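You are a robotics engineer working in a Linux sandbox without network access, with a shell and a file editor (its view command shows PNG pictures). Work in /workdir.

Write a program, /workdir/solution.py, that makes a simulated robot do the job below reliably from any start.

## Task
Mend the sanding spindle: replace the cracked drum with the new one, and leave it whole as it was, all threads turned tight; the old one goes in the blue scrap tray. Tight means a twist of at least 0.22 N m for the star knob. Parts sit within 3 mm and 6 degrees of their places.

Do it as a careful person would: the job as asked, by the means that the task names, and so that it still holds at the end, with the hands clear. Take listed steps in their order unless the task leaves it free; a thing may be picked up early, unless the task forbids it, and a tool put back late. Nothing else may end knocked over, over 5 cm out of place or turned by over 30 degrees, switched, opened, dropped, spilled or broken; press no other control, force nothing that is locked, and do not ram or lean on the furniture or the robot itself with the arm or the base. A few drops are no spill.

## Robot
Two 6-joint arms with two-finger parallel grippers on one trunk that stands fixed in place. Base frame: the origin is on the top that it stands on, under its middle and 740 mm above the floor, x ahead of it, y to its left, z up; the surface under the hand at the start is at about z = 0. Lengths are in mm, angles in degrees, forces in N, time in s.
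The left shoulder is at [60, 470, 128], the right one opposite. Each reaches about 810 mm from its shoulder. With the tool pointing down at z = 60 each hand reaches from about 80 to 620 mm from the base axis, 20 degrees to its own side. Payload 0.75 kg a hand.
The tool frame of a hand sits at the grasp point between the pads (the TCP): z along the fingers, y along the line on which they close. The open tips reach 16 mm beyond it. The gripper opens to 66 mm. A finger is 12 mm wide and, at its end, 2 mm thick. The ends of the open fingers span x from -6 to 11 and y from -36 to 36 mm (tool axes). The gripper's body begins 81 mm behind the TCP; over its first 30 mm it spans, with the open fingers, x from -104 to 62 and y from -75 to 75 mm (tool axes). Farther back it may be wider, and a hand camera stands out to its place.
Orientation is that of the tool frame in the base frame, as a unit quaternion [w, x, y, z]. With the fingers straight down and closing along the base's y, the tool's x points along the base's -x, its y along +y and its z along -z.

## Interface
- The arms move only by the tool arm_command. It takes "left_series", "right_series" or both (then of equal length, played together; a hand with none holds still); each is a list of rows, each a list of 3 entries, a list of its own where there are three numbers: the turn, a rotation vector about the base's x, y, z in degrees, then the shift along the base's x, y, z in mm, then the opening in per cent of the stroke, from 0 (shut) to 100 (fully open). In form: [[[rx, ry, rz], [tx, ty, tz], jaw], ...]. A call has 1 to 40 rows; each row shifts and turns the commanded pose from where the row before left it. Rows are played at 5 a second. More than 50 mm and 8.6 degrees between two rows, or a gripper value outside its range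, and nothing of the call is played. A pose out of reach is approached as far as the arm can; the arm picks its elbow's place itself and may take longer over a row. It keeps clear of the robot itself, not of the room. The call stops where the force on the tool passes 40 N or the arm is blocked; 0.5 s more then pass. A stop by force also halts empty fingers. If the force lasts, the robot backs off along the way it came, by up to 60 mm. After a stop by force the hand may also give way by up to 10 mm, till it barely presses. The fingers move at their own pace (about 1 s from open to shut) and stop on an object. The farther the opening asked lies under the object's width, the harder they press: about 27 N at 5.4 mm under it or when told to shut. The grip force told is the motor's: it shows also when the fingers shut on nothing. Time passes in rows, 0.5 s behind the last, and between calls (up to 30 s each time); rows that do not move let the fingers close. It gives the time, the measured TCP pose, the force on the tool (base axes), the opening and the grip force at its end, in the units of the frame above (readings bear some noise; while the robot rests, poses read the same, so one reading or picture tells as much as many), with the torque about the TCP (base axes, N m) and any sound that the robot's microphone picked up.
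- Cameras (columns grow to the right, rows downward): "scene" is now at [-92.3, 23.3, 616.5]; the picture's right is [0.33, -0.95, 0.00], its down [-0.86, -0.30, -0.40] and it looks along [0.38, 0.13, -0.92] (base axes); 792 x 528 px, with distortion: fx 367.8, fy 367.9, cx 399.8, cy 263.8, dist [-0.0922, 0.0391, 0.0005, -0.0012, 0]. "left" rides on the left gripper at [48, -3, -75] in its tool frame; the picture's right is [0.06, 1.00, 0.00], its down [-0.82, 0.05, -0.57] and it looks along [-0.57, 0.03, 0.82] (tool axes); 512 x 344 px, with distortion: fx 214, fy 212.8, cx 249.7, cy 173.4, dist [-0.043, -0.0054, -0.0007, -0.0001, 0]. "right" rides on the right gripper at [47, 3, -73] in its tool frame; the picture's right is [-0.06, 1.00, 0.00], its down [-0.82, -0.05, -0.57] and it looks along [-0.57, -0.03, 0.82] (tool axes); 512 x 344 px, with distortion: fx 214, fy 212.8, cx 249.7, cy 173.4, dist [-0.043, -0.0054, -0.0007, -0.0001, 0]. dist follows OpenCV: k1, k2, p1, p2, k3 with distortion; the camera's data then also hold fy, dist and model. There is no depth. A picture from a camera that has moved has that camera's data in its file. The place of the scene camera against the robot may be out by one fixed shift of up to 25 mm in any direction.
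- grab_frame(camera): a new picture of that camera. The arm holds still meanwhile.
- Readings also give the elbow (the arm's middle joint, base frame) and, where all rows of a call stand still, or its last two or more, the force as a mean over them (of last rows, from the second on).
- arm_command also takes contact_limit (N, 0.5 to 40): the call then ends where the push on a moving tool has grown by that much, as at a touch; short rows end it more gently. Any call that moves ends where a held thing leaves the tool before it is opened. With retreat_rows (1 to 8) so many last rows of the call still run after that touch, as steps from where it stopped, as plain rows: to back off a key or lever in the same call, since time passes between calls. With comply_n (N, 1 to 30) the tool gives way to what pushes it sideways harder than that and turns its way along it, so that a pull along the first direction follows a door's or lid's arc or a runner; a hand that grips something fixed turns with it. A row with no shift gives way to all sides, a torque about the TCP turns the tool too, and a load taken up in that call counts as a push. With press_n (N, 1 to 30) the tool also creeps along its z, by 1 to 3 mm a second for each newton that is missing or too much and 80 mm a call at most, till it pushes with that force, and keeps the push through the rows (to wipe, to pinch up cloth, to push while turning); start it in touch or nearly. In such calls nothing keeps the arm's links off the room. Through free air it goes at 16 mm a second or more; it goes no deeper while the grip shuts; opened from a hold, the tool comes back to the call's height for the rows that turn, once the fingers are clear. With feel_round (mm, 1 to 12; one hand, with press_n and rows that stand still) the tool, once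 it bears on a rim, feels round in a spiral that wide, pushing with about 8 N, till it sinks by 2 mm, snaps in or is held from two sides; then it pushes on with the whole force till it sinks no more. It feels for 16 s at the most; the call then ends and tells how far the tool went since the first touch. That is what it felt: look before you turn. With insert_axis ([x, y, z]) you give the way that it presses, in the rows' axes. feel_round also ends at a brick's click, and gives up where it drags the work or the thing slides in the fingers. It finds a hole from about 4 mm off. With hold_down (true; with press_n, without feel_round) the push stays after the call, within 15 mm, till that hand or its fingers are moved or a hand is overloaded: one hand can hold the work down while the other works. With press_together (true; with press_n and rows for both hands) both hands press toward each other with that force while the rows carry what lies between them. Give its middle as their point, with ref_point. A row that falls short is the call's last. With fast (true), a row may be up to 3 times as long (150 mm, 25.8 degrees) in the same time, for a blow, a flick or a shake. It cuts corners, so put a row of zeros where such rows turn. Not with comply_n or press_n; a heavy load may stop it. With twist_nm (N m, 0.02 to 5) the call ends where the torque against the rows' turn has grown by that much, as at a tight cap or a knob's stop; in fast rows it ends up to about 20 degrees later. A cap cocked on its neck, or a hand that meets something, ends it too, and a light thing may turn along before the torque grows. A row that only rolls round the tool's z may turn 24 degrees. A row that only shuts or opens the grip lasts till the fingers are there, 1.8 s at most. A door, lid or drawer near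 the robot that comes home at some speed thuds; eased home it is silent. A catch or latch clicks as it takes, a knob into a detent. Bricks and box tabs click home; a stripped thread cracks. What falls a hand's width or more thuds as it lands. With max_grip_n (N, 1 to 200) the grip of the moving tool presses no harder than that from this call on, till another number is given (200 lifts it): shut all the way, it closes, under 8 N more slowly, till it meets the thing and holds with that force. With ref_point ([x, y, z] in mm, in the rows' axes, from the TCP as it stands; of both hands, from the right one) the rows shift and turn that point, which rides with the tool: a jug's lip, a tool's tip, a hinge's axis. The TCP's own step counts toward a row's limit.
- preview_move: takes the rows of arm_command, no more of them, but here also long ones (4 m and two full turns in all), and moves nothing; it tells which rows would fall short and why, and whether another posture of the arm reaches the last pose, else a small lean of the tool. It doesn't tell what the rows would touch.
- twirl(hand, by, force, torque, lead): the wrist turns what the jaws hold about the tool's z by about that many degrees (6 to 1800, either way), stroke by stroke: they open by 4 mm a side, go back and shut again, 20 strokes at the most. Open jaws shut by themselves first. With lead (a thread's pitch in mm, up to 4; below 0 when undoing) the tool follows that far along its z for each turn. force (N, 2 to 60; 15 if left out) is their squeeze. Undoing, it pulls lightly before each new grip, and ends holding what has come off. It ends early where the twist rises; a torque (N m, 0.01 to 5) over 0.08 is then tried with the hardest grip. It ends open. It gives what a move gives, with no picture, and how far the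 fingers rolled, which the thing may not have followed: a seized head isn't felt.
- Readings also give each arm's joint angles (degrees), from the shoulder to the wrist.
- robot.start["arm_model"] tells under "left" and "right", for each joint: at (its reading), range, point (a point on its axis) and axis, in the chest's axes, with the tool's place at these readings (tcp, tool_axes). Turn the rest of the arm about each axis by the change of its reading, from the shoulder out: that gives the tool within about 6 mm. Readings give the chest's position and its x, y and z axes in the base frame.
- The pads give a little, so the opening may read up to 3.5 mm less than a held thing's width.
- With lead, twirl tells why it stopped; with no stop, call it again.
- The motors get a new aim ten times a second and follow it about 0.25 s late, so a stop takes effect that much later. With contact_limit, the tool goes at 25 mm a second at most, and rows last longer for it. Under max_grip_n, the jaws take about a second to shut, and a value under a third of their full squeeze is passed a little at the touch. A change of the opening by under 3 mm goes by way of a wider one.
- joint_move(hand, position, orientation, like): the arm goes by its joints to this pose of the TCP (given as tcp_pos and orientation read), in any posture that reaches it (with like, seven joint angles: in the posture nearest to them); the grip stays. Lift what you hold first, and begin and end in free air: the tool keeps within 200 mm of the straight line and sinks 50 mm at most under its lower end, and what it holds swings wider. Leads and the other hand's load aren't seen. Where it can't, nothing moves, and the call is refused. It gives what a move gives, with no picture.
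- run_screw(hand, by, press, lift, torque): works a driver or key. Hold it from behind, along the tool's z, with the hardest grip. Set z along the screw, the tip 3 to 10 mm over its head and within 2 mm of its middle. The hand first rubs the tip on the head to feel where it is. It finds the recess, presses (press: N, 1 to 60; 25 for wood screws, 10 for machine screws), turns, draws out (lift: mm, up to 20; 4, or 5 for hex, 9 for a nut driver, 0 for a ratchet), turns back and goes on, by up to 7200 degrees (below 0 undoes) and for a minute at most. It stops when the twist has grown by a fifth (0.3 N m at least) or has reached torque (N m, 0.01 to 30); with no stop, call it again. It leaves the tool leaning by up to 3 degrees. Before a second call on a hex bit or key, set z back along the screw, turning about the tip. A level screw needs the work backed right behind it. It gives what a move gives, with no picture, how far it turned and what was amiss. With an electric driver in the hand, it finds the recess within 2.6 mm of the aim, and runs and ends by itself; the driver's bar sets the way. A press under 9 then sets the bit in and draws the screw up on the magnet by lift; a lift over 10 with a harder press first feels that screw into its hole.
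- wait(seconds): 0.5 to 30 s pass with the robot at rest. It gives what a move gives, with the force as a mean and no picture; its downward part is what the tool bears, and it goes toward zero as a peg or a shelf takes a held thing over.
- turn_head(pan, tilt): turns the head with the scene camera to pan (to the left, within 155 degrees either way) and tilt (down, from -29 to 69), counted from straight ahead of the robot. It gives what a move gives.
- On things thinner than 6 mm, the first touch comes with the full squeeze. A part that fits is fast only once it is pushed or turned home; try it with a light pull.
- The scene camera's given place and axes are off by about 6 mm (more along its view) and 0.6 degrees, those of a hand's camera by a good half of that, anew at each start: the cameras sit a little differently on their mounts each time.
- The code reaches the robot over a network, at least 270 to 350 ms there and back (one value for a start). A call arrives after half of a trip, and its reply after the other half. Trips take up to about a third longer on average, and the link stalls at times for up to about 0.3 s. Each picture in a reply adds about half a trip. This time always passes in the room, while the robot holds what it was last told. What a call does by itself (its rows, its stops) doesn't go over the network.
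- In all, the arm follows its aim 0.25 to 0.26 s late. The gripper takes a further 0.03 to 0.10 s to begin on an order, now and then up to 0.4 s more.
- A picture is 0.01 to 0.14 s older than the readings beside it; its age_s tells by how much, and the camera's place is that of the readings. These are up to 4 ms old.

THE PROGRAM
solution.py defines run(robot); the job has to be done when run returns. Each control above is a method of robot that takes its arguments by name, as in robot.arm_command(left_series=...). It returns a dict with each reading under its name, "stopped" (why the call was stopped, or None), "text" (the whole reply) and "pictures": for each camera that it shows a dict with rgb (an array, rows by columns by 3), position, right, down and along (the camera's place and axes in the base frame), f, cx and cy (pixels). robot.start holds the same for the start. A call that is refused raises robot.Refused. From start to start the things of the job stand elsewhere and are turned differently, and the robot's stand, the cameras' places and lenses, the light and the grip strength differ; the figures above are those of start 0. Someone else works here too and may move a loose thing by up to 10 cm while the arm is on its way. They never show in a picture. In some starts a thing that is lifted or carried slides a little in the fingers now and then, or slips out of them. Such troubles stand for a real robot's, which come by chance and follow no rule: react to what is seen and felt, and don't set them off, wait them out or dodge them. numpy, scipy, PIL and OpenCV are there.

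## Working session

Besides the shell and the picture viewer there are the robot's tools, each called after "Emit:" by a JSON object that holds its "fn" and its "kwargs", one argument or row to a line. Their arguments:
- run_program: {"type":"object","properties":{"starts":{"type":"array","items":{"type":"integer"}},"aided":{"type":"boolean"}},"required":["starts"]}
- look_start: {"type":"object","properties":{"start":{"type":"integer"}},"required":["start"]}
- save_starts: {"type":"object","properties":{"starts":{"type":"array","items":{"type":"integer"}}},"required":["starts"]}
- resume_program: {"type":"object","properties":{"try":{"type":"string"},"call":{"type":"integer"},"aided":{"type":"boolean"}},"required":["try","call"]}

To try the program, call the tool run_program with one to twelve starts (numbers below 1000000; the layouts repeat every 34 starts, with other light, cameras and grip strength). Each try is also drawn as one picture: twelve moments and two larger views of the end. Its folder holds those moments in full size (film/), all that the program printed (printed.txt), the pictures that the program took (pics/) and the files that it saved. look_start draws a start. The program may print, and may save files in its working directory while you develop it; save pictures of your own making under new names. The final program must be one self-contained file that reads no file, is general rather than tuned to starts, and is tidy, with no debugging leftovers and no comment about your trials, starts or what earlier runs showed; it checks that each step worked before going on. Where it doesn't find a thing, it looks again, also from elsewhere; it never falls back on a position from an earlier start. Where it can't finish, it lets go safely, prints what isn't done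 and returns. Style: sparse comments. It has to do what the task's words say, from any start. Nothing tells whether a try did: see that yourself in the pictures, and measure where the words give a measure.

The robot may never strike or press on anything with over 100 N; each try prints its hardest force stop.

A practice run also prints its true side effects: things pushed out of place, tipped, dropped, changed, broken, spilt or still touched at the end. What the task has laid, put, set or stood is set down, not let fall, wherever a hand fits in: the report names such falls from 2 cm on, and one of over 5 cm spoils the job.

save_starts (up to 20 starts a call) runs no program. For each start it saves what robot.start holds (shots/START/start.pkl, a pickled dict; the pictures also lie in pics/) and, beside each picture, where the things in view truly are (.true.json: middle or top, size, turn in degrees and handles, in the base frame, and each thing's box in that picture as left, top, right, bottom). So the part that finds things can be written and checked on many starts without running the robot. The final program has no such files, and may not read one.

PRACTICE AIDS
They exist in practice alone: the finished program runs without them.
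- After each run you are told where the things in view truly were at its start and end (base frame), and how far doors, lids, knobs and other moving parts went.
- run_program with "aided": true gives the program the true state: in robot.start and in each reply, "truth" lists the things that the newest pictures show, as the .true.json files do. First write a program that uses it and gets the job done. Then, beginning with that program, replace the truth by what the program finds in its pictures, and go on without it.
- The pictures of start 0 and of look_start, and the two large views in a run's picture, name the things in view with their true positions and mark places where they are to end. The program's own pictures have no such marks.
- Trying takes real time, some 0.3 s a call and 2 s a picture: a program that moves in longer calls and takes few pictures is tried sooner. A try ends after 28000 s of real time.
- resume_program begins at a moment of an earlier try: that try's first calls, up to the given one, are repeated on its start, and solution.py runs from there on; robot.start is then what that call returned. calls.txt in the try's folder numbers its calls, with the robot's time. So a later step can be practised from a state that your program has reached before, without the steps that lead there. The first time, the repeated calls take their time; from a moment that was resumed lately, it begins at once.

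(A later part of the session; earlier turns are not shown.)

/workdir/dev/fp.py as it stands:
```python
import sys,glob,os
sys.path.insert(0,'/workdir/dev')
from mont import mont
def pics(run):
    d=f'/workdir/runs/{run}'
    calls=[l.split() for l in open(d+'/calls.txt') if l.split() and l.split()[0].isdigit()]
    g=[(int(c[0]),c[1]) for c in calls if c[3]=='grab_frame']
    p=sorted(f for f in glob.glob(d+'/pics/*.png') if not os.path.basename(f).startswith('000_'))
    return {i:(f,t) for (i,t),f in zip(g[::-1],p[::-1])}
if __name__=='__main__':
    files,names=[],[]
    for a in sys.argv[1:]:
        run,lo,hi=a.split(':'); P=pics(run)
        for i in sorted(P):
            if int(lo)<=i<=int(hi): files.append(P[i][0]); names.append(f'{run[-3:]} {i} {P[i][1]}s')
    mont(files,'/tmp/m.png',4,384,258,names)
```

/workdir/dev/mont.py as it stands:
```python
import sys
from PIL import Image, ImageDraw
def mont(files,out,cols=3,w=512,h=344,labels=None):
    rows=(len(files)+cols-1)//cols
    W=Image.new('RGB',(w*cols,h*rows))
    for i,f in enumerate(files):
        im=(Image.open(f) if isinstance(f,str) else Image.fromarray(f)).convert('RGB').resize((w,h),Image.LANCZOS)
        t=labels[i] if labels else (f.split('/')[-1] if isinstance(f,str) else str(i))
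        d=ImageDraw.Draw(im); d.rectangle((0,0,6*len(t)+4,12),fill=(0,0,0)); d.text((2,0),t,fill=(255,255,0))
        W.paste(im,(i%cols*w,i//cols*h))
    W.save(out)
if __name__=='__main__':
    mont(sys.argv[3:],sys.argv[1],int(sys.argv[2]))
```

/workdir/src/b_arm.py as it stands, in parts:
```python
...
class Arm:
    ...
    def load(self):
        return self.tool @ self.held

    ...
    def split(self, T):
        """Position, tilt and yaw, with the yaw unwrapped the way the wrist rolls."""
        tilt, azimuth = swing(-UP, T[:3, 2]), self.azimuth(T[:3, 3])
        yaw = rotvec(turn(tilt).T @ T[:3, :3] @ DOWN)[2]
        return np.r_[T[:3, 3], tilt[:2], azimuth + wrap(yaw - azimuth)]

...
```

Emit:
{"fn": "run_program", "kwargs": {
  "starts": [125,126,127,128,129,130,131,132,133,134,135]
}}

```text
start 125: the program ran to its end; ended at 742 s after 344 calls; force stops 0; side effects: none; picture: runs/023_start125/film.png
truly, at the start (base frame, mm): new drum middle [154.0, -281.0, 38.0], turned 177.0 degrees; sanding sleeve middle [180.0, -20.0, 61.0], turned -90.0 degrees; clamp washer middle [180.0, -20.0, 105.0], turned -90.0 degrees; star knob middle [180.0, -20.0, 123.0], turned -90.0 degrees; blue scrap tray top [120.0, 250.0, 4.0], turned -90.0 degrees; leaflet middle [352.0, 75.0, 133.0], turned -87.0 degrees; scrap tray middle [120.0, 250.0, 18.0], turned -90.0 degrees
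truly, at the end (base frame, mm): sanding sleeve middle [179.0, -20.0, 61.0], turned -87.0 degrees; clamp washer middle [180.0, -20.0, 104.0], turned 1.0 degrees; star knob middle [180.0, -20.0, 123.0], turned -116.0 degrees; cracked drum middle [117.0, 249.0, 42.0], turned -99.0 degrees; blue scrap tray top [121.0, 251.0, 4.0], turned -90.0 degrees; scrap tray middle [121.0, 251.0, 18.0], turned -90.0 degrees; leaflet middle [352.0, 75.0, 133.0], turned -87.0 degrees
Done: new drum fitted, cracked drum in the tray, star knob tightened to 0.42 N m.

start 126: the program ran to its end; ended at 762 s after 349 calls; force stops 0; side effects: none; picture: runs/023_start126/film.png
truly, at the start (base frame, mm): new drum middle [214.0, -213.0, 38.0], turned 26.0 degrees; sanding sleeve middle [180.0, -20.0, 61.0], turned -90.0 degrees; clamp washer middle [180.0, -20.0, 105.0], turned -90.0 degrees; star knob middle [180.0, -20.0, 123.0], turned -90.0 degrees; blue scrap tray top [120.0, 250.0, 4.0], turned -90.0 degrees; leaflet middle [354.0, 52.0, 133.0], turned -87.0 degrees; scrap tray middle [120.0, 250.0, 18.0], turned -90.0 degrees
truly, at the end (base frame, mm): sanding sleeve middle [179.0, -20.0, 61.0], turned -87.0 degrees; clamp washer middle [180.0, -20.0, 104.0], turned -89.0 degrees; star knob middle [180.0, -20.0, 123.0], turned -107.0 degrees; cracked drum middle [117.0, 251.0, 42.0], turned -104.0 degrees; blue scrap tray top [120.0, 250.0, 4.0], turned -90.0 degrees; scrap tray middle [120.0, 250.0, 18.0], turned -90.0 degrees; leaflet middle [354.0, 52.0, 133.0], turned -87.0 degrees
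Setback: the star knob is no longer where it was.
Done: new drum fitted, cracked drum in the tray, star knob tightened to 0.44 N m.

start 127: the program ran to its end; ended at 733 s after 329 calls; force stops 0; side effects: none; picture: runs/023_start127/film.png
truly, at the start (base frame, mm): new drum middle [204.0, -134.0, 38.0], turned 83.0 degrees; sanding sleeve middle [180.0, -20.0, 61.0], turned -90.0 degrees; clamp washer middle [180.0, -20.0, 105.0], turned -90.0 degrees; star knob middle [180.0, -20.0, 123.0], turned -90.0 degrees; blue scrap tray top [120.0, 250.0, 4.0], turned -90.0 degrees; leaflet middle [381.0, -72.0, 133.0], turned -82.0 degrees; scrap tray middle [120.0, 250.0, 18.0], turned -90.0 degrees
truly, at the end (base frame, mm): new drum middle [180.0, -20.0, 60.0], turned -99.0 degrees; sanding sleeve middle [180.0, -20.0, 61.0], turned -90.0 degrees; clamp washer middle [180.0, -20.0, 104.0], turned -90.0 degrees; star knob middle [180.0, -20.0, 123.0], turned 117.0 degrees; cracked drum middle [117.0, 246.0, 42.0], turned -101.0 degrees; blue scrap tray top [120.0, 250.0, 4.0], turned -90.0 degrees; scrap tray middle [120.0, 250.0, 18.0], turned -90.0 degrees; leaflet middle [381.0, -72.0, 133.0], turned -82.0 degrees
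Done: new drum fitted, cracked drum in the tray, star knob tightened to 0.44 N m.

start 128: the program ran to its end; ended at 699 s after 324 calls; force stops 0; side effects: none; picture: runs/023_start128/film.png
truly, at the start (base frame, mm): new drum middle [101.0, -220.0, 38.0], turned 153.0 degrees; sanding sleeve middle [180.0, -20.0, 61.0], turned -90.0 degrees; clamp washer middle [180.0, -20.0, 105.0], turned -90.0 degrees; star knob middle [180.0, -20.0, 123.0], turned -90.0 degrees; blue scrap tray top [120.0, 250.0, 4.0], turned -90.0 degrees; leaflet middle [383.0, 67.0, 133.0], turned -81.0 degrees; scrap tray middle [120.0, 250.0, 18.0], turned -90.0 degrees
truly, at the end (base frame, mm): sanding sleeve middle [180.0, -21.0, 61.0], turned -69.0 degrees; clamp washer middle [180.0, -20.0, 104.0], turned -130.0 degrees; star knob middle [180.0, -20.0, 123.0], turned -82.0 degrees; cracked drum middle [121.0, 253.0, 42.0], turned -97.0 degrees; blue scrap tray top [120.0, 251.0, 4.0], turned -90.0 degrees; scrap tray middle [120.0, 251.0, 18.0], turned -90.0 degrees; leaflet middle [383.0, 67.0, 133.0], turned -81.0 degrees
Done: new drum fitted, cracked drum in the tray, star knob tightened to 0.49 N m.

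start 129: the program ran to its end; ended at 753 s after 351 calls; force stops 0; side effects: none; picture: runs/023_start129/film.png
truly, at the start (base frame, mm): new drum middle [157.0, -220.0, 38.0], turned 96.0 degrees; sanding sleeve middle [180.0, -20.0, 61.0], turned -90.0 degrees; clamp washer middle [180.0, -20.0, 105.0], turned -90.0 degrees; star knob middle [180.0, -20.0, 123.0], turned -90.0 degrees; blue scrap tray top [120.0, 250.0, 4.0], turned -90.0 degrees; leaflet middle [397.0, -74.0, 133.0], turned -86.0 degrees; scrap tray middle [120.0, 250.0, 18.0], turned -90.0 degrees
truly, at the end (base frame, mm): new drum middle [180.0, -20.0, 60.0], turned -15.0 degrees; sanding sleeve middle [180.0, -21.0, 61.0], turned -88.0 degrees; clamp washer middle [180.0, -20.0, 104.0], turned -117.0 degrees; star knob middle [180.0, -20.0, 123.0], turned -36.0 degrees; cracked drum middle [118.0, 252.0, 42.0], turned -101.0 degrees; blue scrap tray top [119.0, 252.0, 4.0], turned -90.0 degrees; scrap tray middle [119.0, 252.0, 18.0], turned -90.0 degrees; leaflet middle [397.0, -74.0, 133.0], turned -86.0 degrees
Setback: the clamp washer slipped out of the fingers.
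Done: new drum fitted, cracked drum in the tray, star knob tightened to 0.44 N m.

start 130: the program ran to its end; ended at 719 s after 335 calls; force stops 0; side effects: none; picture: runs/023_start130/film.png
truly, at the start (base frame, mm): new drum middle [42.0, -239.0, 38.0], turned -20.0 degrees; sanding sleeve middle [180.0, -20.0, 61.0], turned -90.0 degrees; clamp washer middle [180.0, -20.0, 105.0], turned -90.0 degrees; star knob middle [180.0, -20.0, 123.0], turned -90.0 degrees; blue scrap tray top [120.0, 250.0, 4.0], turned -90.0 degrees; leaflet middle [410.0, -21.0, 133.0], turned -89.0 degrees; scrap tray middle [120.0, 250.0, 18.0], turned -90.0 degrees
truly, at the end (base frame, mm): new drum middle [180.0, -20.0, 60.0], turned -139.0 degrees; sanding sleeve middle [180.0, -20.0, 61.0], turned -140.0 degrees; clamp washer middle [180.0, -20.0, 104.0], turned 83.0 degrees; star knob middle [180.0, -20.0, 123.0], turned -113.0 degrees; cracked drum middle [118.0, 250.0, 42.0], turned -103.0 degrees; blue scrap tray top [120.0, 252.0, 4.0], turned -90.0 degrees; scrap tray middle [120.0, 252.0, 18.0], turned -90.0 degrees; leaflet middle [410.0, -21.0, 133.0], turned -89.0 degrees
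Done: new drum fitted, cracked drum in the tray, star knob tightened to 0.44 N m.

start 131: the program ran to its end; ended at 704 s after 335 calls; force stops 0; side effects: none; picture: runs/023_start131/film.png
truly, at the start (base frame, mm): new drum middle [54.0, -138.0, 38.0], turned -179.0 degrees; sanding sleeve middle [180.0, -20.0, 61.0], turned -90.0 degrees; clamp washer middle [180.0, -20.0, 105.0], turned -90.0 degrees; star knob middle [180.0, -20.0, 123.0], turned -90.0 degrees; blue scrap tray top [120.0, 250.0, 4.0], turned -90.0 degrees; leaflet middle [401.0, -125.0, 133.0], turned -85.0 degrees; scrap tray middle [120.0, 250.0, 18.0], turned -90.0 degrees
truly, at the end (base frame, mm): new drum middle [180.0, -20.0, 60.0], turned 131.0 degrees; sanding sleeve middle [180.0, -21.0, 61.0], turned -120.0 degrees; clamp washer middle [180.0, -20.0, 104.0], turned -43.0 degrees; star knob middle [180.0, -20.0, 123.0], turned -98.0 degrees; cracked drum middle [122.0, 251.0, 42.0], turned -100.0 degrees; blue scrap tray top [120.0, 250.0, 4.0], turned -90.0 degrees; scrap tray middle [120.0, 250.0, 18.0], turned -90.0 degrees; leaflet middle [401.0, -125.0, 133.0], turned -85.0 degrees
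Done: new drum fitted, cracked drum in the tray, star knob tightened to 0.46 N m.

start 132: the program ran to its end; ended at 723 s after 332 calls; force stops 0; side effects: none; picture: runs/023_start132/film.png
truly, at the start (base frame, mm): new drum middle [38.0, -274.0, 38.0], turned -101.0 degrees; sanding sleeve middle [180.0, -20.0, 61.0], turned -90.0 degrees; clamp washer middle [180.0, -20.0, 105.0], turned -90.0 degrees; star knob middle [180.0, -20.0, 123.0], turned -90.0 degrees; blue scrap tray top [120.0, 250.0, 4.0], turned -90.0 degrees; leaflet middle [379.0, 59.0, 133.0], turned -83.0 degrees; scrap tray middle [120.0, 250.0, 18.0], turned -90.0 degrees
truly, at the end (base frame, mm): sanding sleeve middle [180.0, -21.0, 61.0], turned -91.0 degrees; clamp washer middle [180.0, -20.0, 104.0], turned -89.0 degrees; star knob middle [180.0, -20.0, 123.0], turned -101.0 degrees; cracked drum middle [121.0, 251.0, 42.0], turned -101.0 degrees; blue scrap tray top [120.0, 251.0, 4.0], turned -90.0 degrees; scrap tray middle [120.0, 251.0, 18.0], turned -90.0 degrees; leaflet middle [379.0, 59.0, 133.0], turned -83.0 degrees
Done: new drum fitted, cracked drum in the tray, star knob tightened to 0.50 N m.

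start 133: the program ran to its end; ended at 730 s after 334 calls; force stops 0; side effects: none; picture: runs/023_start133/film.png
truly, at the start (base frame, mm): new drum middle [133.0, -268.0, 38.0], turned 76.0 degrees; sanding sleeve middle [180.0, -70.0, 61.0], turned -90.0 degrees; clamp washer middle [180.0, -70.0, 105.0], turned -90.0 degrees; star knob middle [180.0, -70.0, 123.0], turned -90.0 degrees; blue scrap tray top [120.0, 200.0, 4.0], turned -90.0 degrees; leaflet middle [376.0, -82.0, 133.0], turned -99.0 degrees
truly, at the end (base frame, mm): sanding sleeve middle [180.0, -71.0, 61.0], turned -89.0 degrees; clamp washer middle [180.0, -70.0, 104.0], turned -110.0 degrees; star knob middle [180.0, -70.0, 123.0], turned -125.0 degrees; cracked drum middle [113.0, 196.0, 42.0], turned 180.0 degrees; blue scrap tray top [119.0, 200.0, 4.0], turned -90.0 degrees; scrap tray middle [119.0, 200.0, 18.0], turned -90.0 degrees; leaflet middle [376.0, -82.0, 133.0], turned -99.0 degrees
Done: new drum fitted, cracked drum in the tray, star knob tightened to 0.47 N m.

start 134: the program ran to its end; ended at 718 s after 330 calls; force stops 0; side effects: none; picture: runs/023_start134/film.png
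truly, at the start (base frame, mm): new drum middle [70.0, -141.0, 38.0], turned -20.0 degrees; sanding sleeve middle [180.0, -70.0, 61.0], turned -90.0 degrees; clamp washer middle [180.0, -70.0, 105.0], turned -90.0 degrees; star knob middle [180.0, -70.0, 123.0], turned -90.0 degrees; blue scrap tray top [120.0, 200.0, 4.0], turned -90.0 degrees; leaflet middle [419.0, -149.0, 133.0], turned -92.0 degrees; scrap tray middle [120.0, 200.0, 18.0], turned -90.0 degrees
truly, at the end (base frame, mm): new drum middle [180.0, -70.0, 60.0], turned 6.0 degrees; sanding sleeve middle [181.0, -70.0, 61.0], turned -91.0 degrees; clamp washer middle [180.0, -71.0, 104.0], turned -90.0 degrees; star knob middle [180.0, -70.0, 123.0], turned -115.0 degrees; cracked drum middle [119.0, 201.0, 42.0], turned 177.0 degrees; blue scrap tray top [120.0, 200.0, 4.0], turned -90.0 degrees; scrap tray middle [120.0, 200.0, 18.0], turned -90.0 degrees; leaflet middle [419.0, -149.0, 133.0], turned -92.0 degrees
Done: new drum fitted, cracked drum in the tray, star knob tightened to 0.42 N m.

start 135: the program ran to its end; ended at 769 s after 354 calls; force stops 0; side effects: none; picture: runs/023_start135/film.png
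truly, at the start (base frame, mm): new drum middle [80.0, -89.0, 38.0], turned -32.0 degrees; sanding sleeve middle [180.0, -20.0, 61.0], turned -90.0 degrees; clamp washer middle [180.0, -20.0, 105.0], turned -90.0 degrees; star knob middle [180.0, -20.0, 123.0], turned -90.0 degrees; blue scrap tray top [120.0, 250.0, 4.0], turned -90.0 degrees; leaflet middle [381.0, -133.0, 133.0], turned -83.0 degrees; scrap tray middle [120.0, 250.0, 18.0], turned -90.0 degrees
truly, at the end (base frame, mm): new drum middle [180.0, -20.0, 60.0], turned 38.0 degrees; sanding sleeve middle [180.0, -20.0, 61.0], turned -89.0 degrees; clamp washer middle [180.0, -20.0, 104.0], turned -170.0 degrees; star knob middle [180.0, -20.0, 123.0], turned -80.0 degrees; cracked drum middle [117.0, 248.0, 42.0], turned -101.0 degrees; blue scrap tray top [119.0, 252.0, 4.0], turned -90.0 degrees; scrap tray middle [119.0, 252.0, 18.0], turned -90.0 degrees; leaflet middle [381.0, -133.0, 133.0], turned -83.0 degrees
Setback: the clamp washer is no longer where it was.
Done: new drum fitted, cracked drum in the tray, star knob tightened to 0.43 N m.
```

```bash
cd /workdir && python3 - <<'E'
import sys,glob,pickle
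sys.path.insert(0,'dev')
import numpy as np, cv2
from fp import pics
runs=sorted(glob.glob('runs/02[123]_start*'),key=lambda d:int(d.split('start')[1]))
tiles=[]
for d in runs:
    P=pics(d.split('/')[1]); im=cv2.imread(P[max(P)][0])[150:390,190:660]
    im=cv2.resize(im,(300,153),interpolation=cv2.INTER_AREA); cv2.putText(im,d[-3:],(2,14),0,.5,(0,0,255),2); tiles.append(im)
tiles+= [np.zeros_like(tiles[0])]*(-len(tiles)%5)
cv2.imwrite('/tmp/ends.png',np.vstack([np.hstack(tiles[i:i+5]) for i in range(0,len(tiles),5)]))
free=[]
for d in sorted(glob.glob('runs/020_start*')):
    L=pickle.load(open(d+'/log.pkl','rb'))
    m=[l['o']['right_moment'][2] for l in L if l['name']=='arm_command' and 'turn_knob' in l['where'] and ('tighten' in l['where'] or 'start_thread' in l['where']) and not l['o']['stopped']]
    free.append((np.median(m),max(m)))
print('free-turning twist reading (median,max):',np.round(free,2).tolist())
E
for s in 022_start118 023_start126 023_start135; do echo $s; grep -n turn_head runs/$s/calls.txt | tr '\n' ';'; echo; done; grep -h Setback runs/02[123]_start*/printed.txt | sort | uniq -c; grep -ho "0\.[0-9]* N m" runs/02[123]_start*/printed.txt | sort | sed -n '1p;$p'
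```

```text
free-turning twist reading (median,max): [[0.08, 0.12], [0.04, 0.12], [0.06, 0.08], [0.07, 0.09], [0.06, 0.1], [0.06, 0.09], [0.03, 0.09], [0.08, 0.14], [0.06, 0.1], [0.06, 0.1], [0.09, 0.11], [0.07, 0.11]]
022_start118
5:5 8.7 s turn_head;134:134 297.5 s turn_head;247:247 520.8 s turn_head;373:373 839.1 s turn_head;
023_start126
5:5 7.7 s turn_head;132:132 287.3 s turn_head;250:250 511.8 s turn_head;348:348 761.2 s turn_head;
023_start135
5:5 8.0 s turn_head;134:134 291.8 s turn_head;240:240 498.7 s turn_head;353:353 768.2 s turn_head;
      2 Setback: the clamp washer is no longer where it was.
      3 Setback: the clamp washer slipped out of the fingers.
      1 Setback: the cracked drum slipped out of the fingers.
      1 Setback: the star knob is no longer where it was.
      1 Setback: the thread did not catch.
0.42 N m
0.50 N m
```

View /tmp/ends.png

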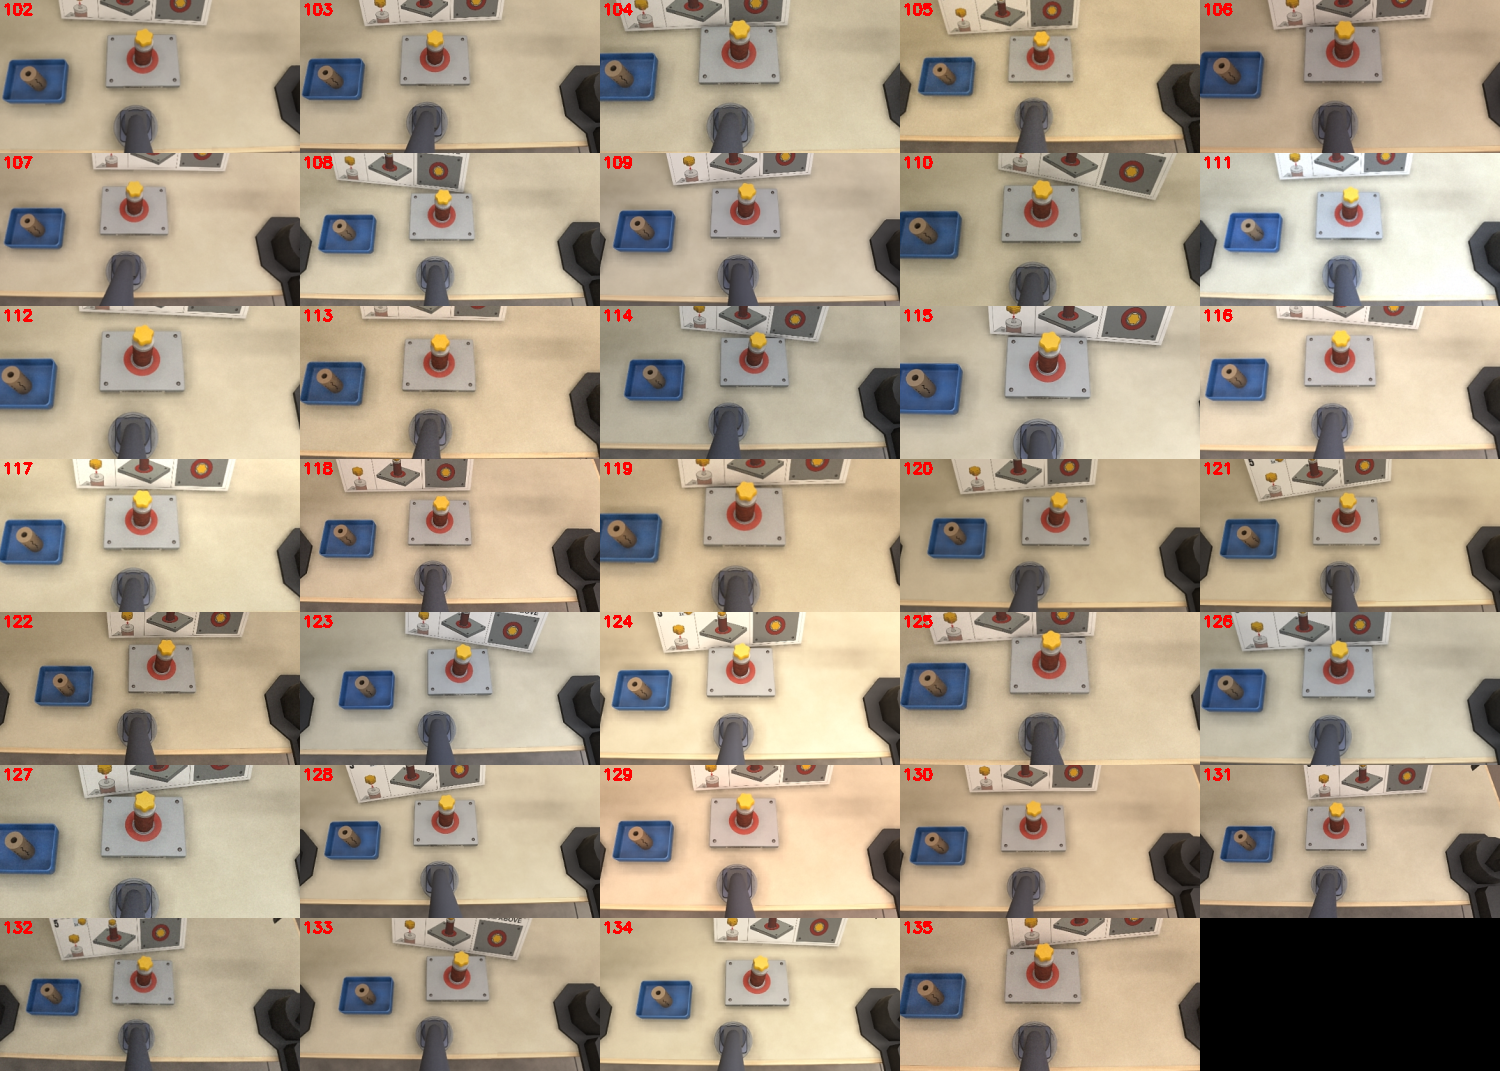

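```bash
cd /workdir && python3 - <<'E'
import sys
sys.path.insert(0,'dev')
from fp import pics
from mont import mont
files,names=[],[]
for run,a,b in (('022_start118',135,248),('023_start126',133,251),('023_start135',135,241)):
    P=pics(run); k=sorted(P); i=k.index(b)
    for j in (a,k[i-3],k[i-2],b): files.append(P[j][0]); names.append(f'{run[-3:]} {j} {P[j][1]}s')
mont(files,'/tmp/m.png',4,420,282,names)
E
```

```text
(no output)
```

View /tmp/m.png

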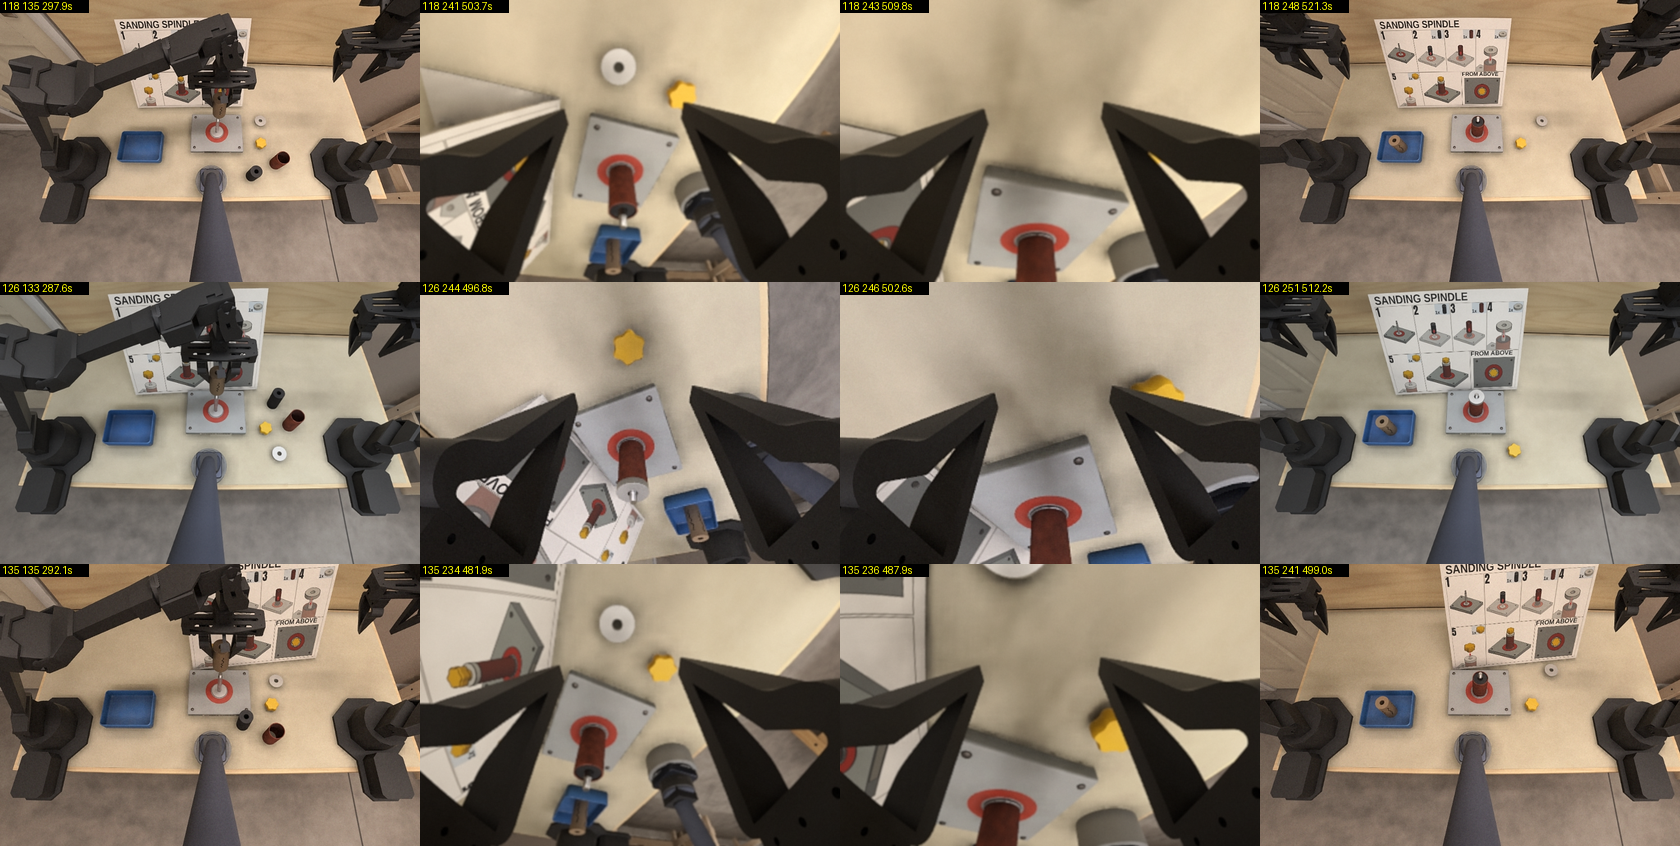

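```bash
cd /workdir && for d in runs/021_start102 runs/022_start118 runs/023_start135; do cmp solution.py $d/solution.py && echo "same as $d"; done; grep -c "DEV\|truth\|open(\|pickle" solution.py; grep -n "^ *#\|^import\|^from" solution.py
```

```text
same as runs/021_start102
same as runs/022_start118
same as runs/023_start135
0
2:from collections import namedtuple
3:from contextlib import suppress
5:import cv2
6:import numpy as np
7:from numpy.linalg import inv, norm
8:from scipy import ndimage
9:from scipy.spatial.transform import Rotation
14:# rim: where the outline that shows begins; grasp: TCP over the foot; seat: the foot on the spindle.
306:    # Seen end on, only the nearer end shows.
703:    # Looking
759:            # The new drum's top looks like the washer.
861:    # Planning
956:    # Handling
1122:    # The thread
1216:    # The whole job
```

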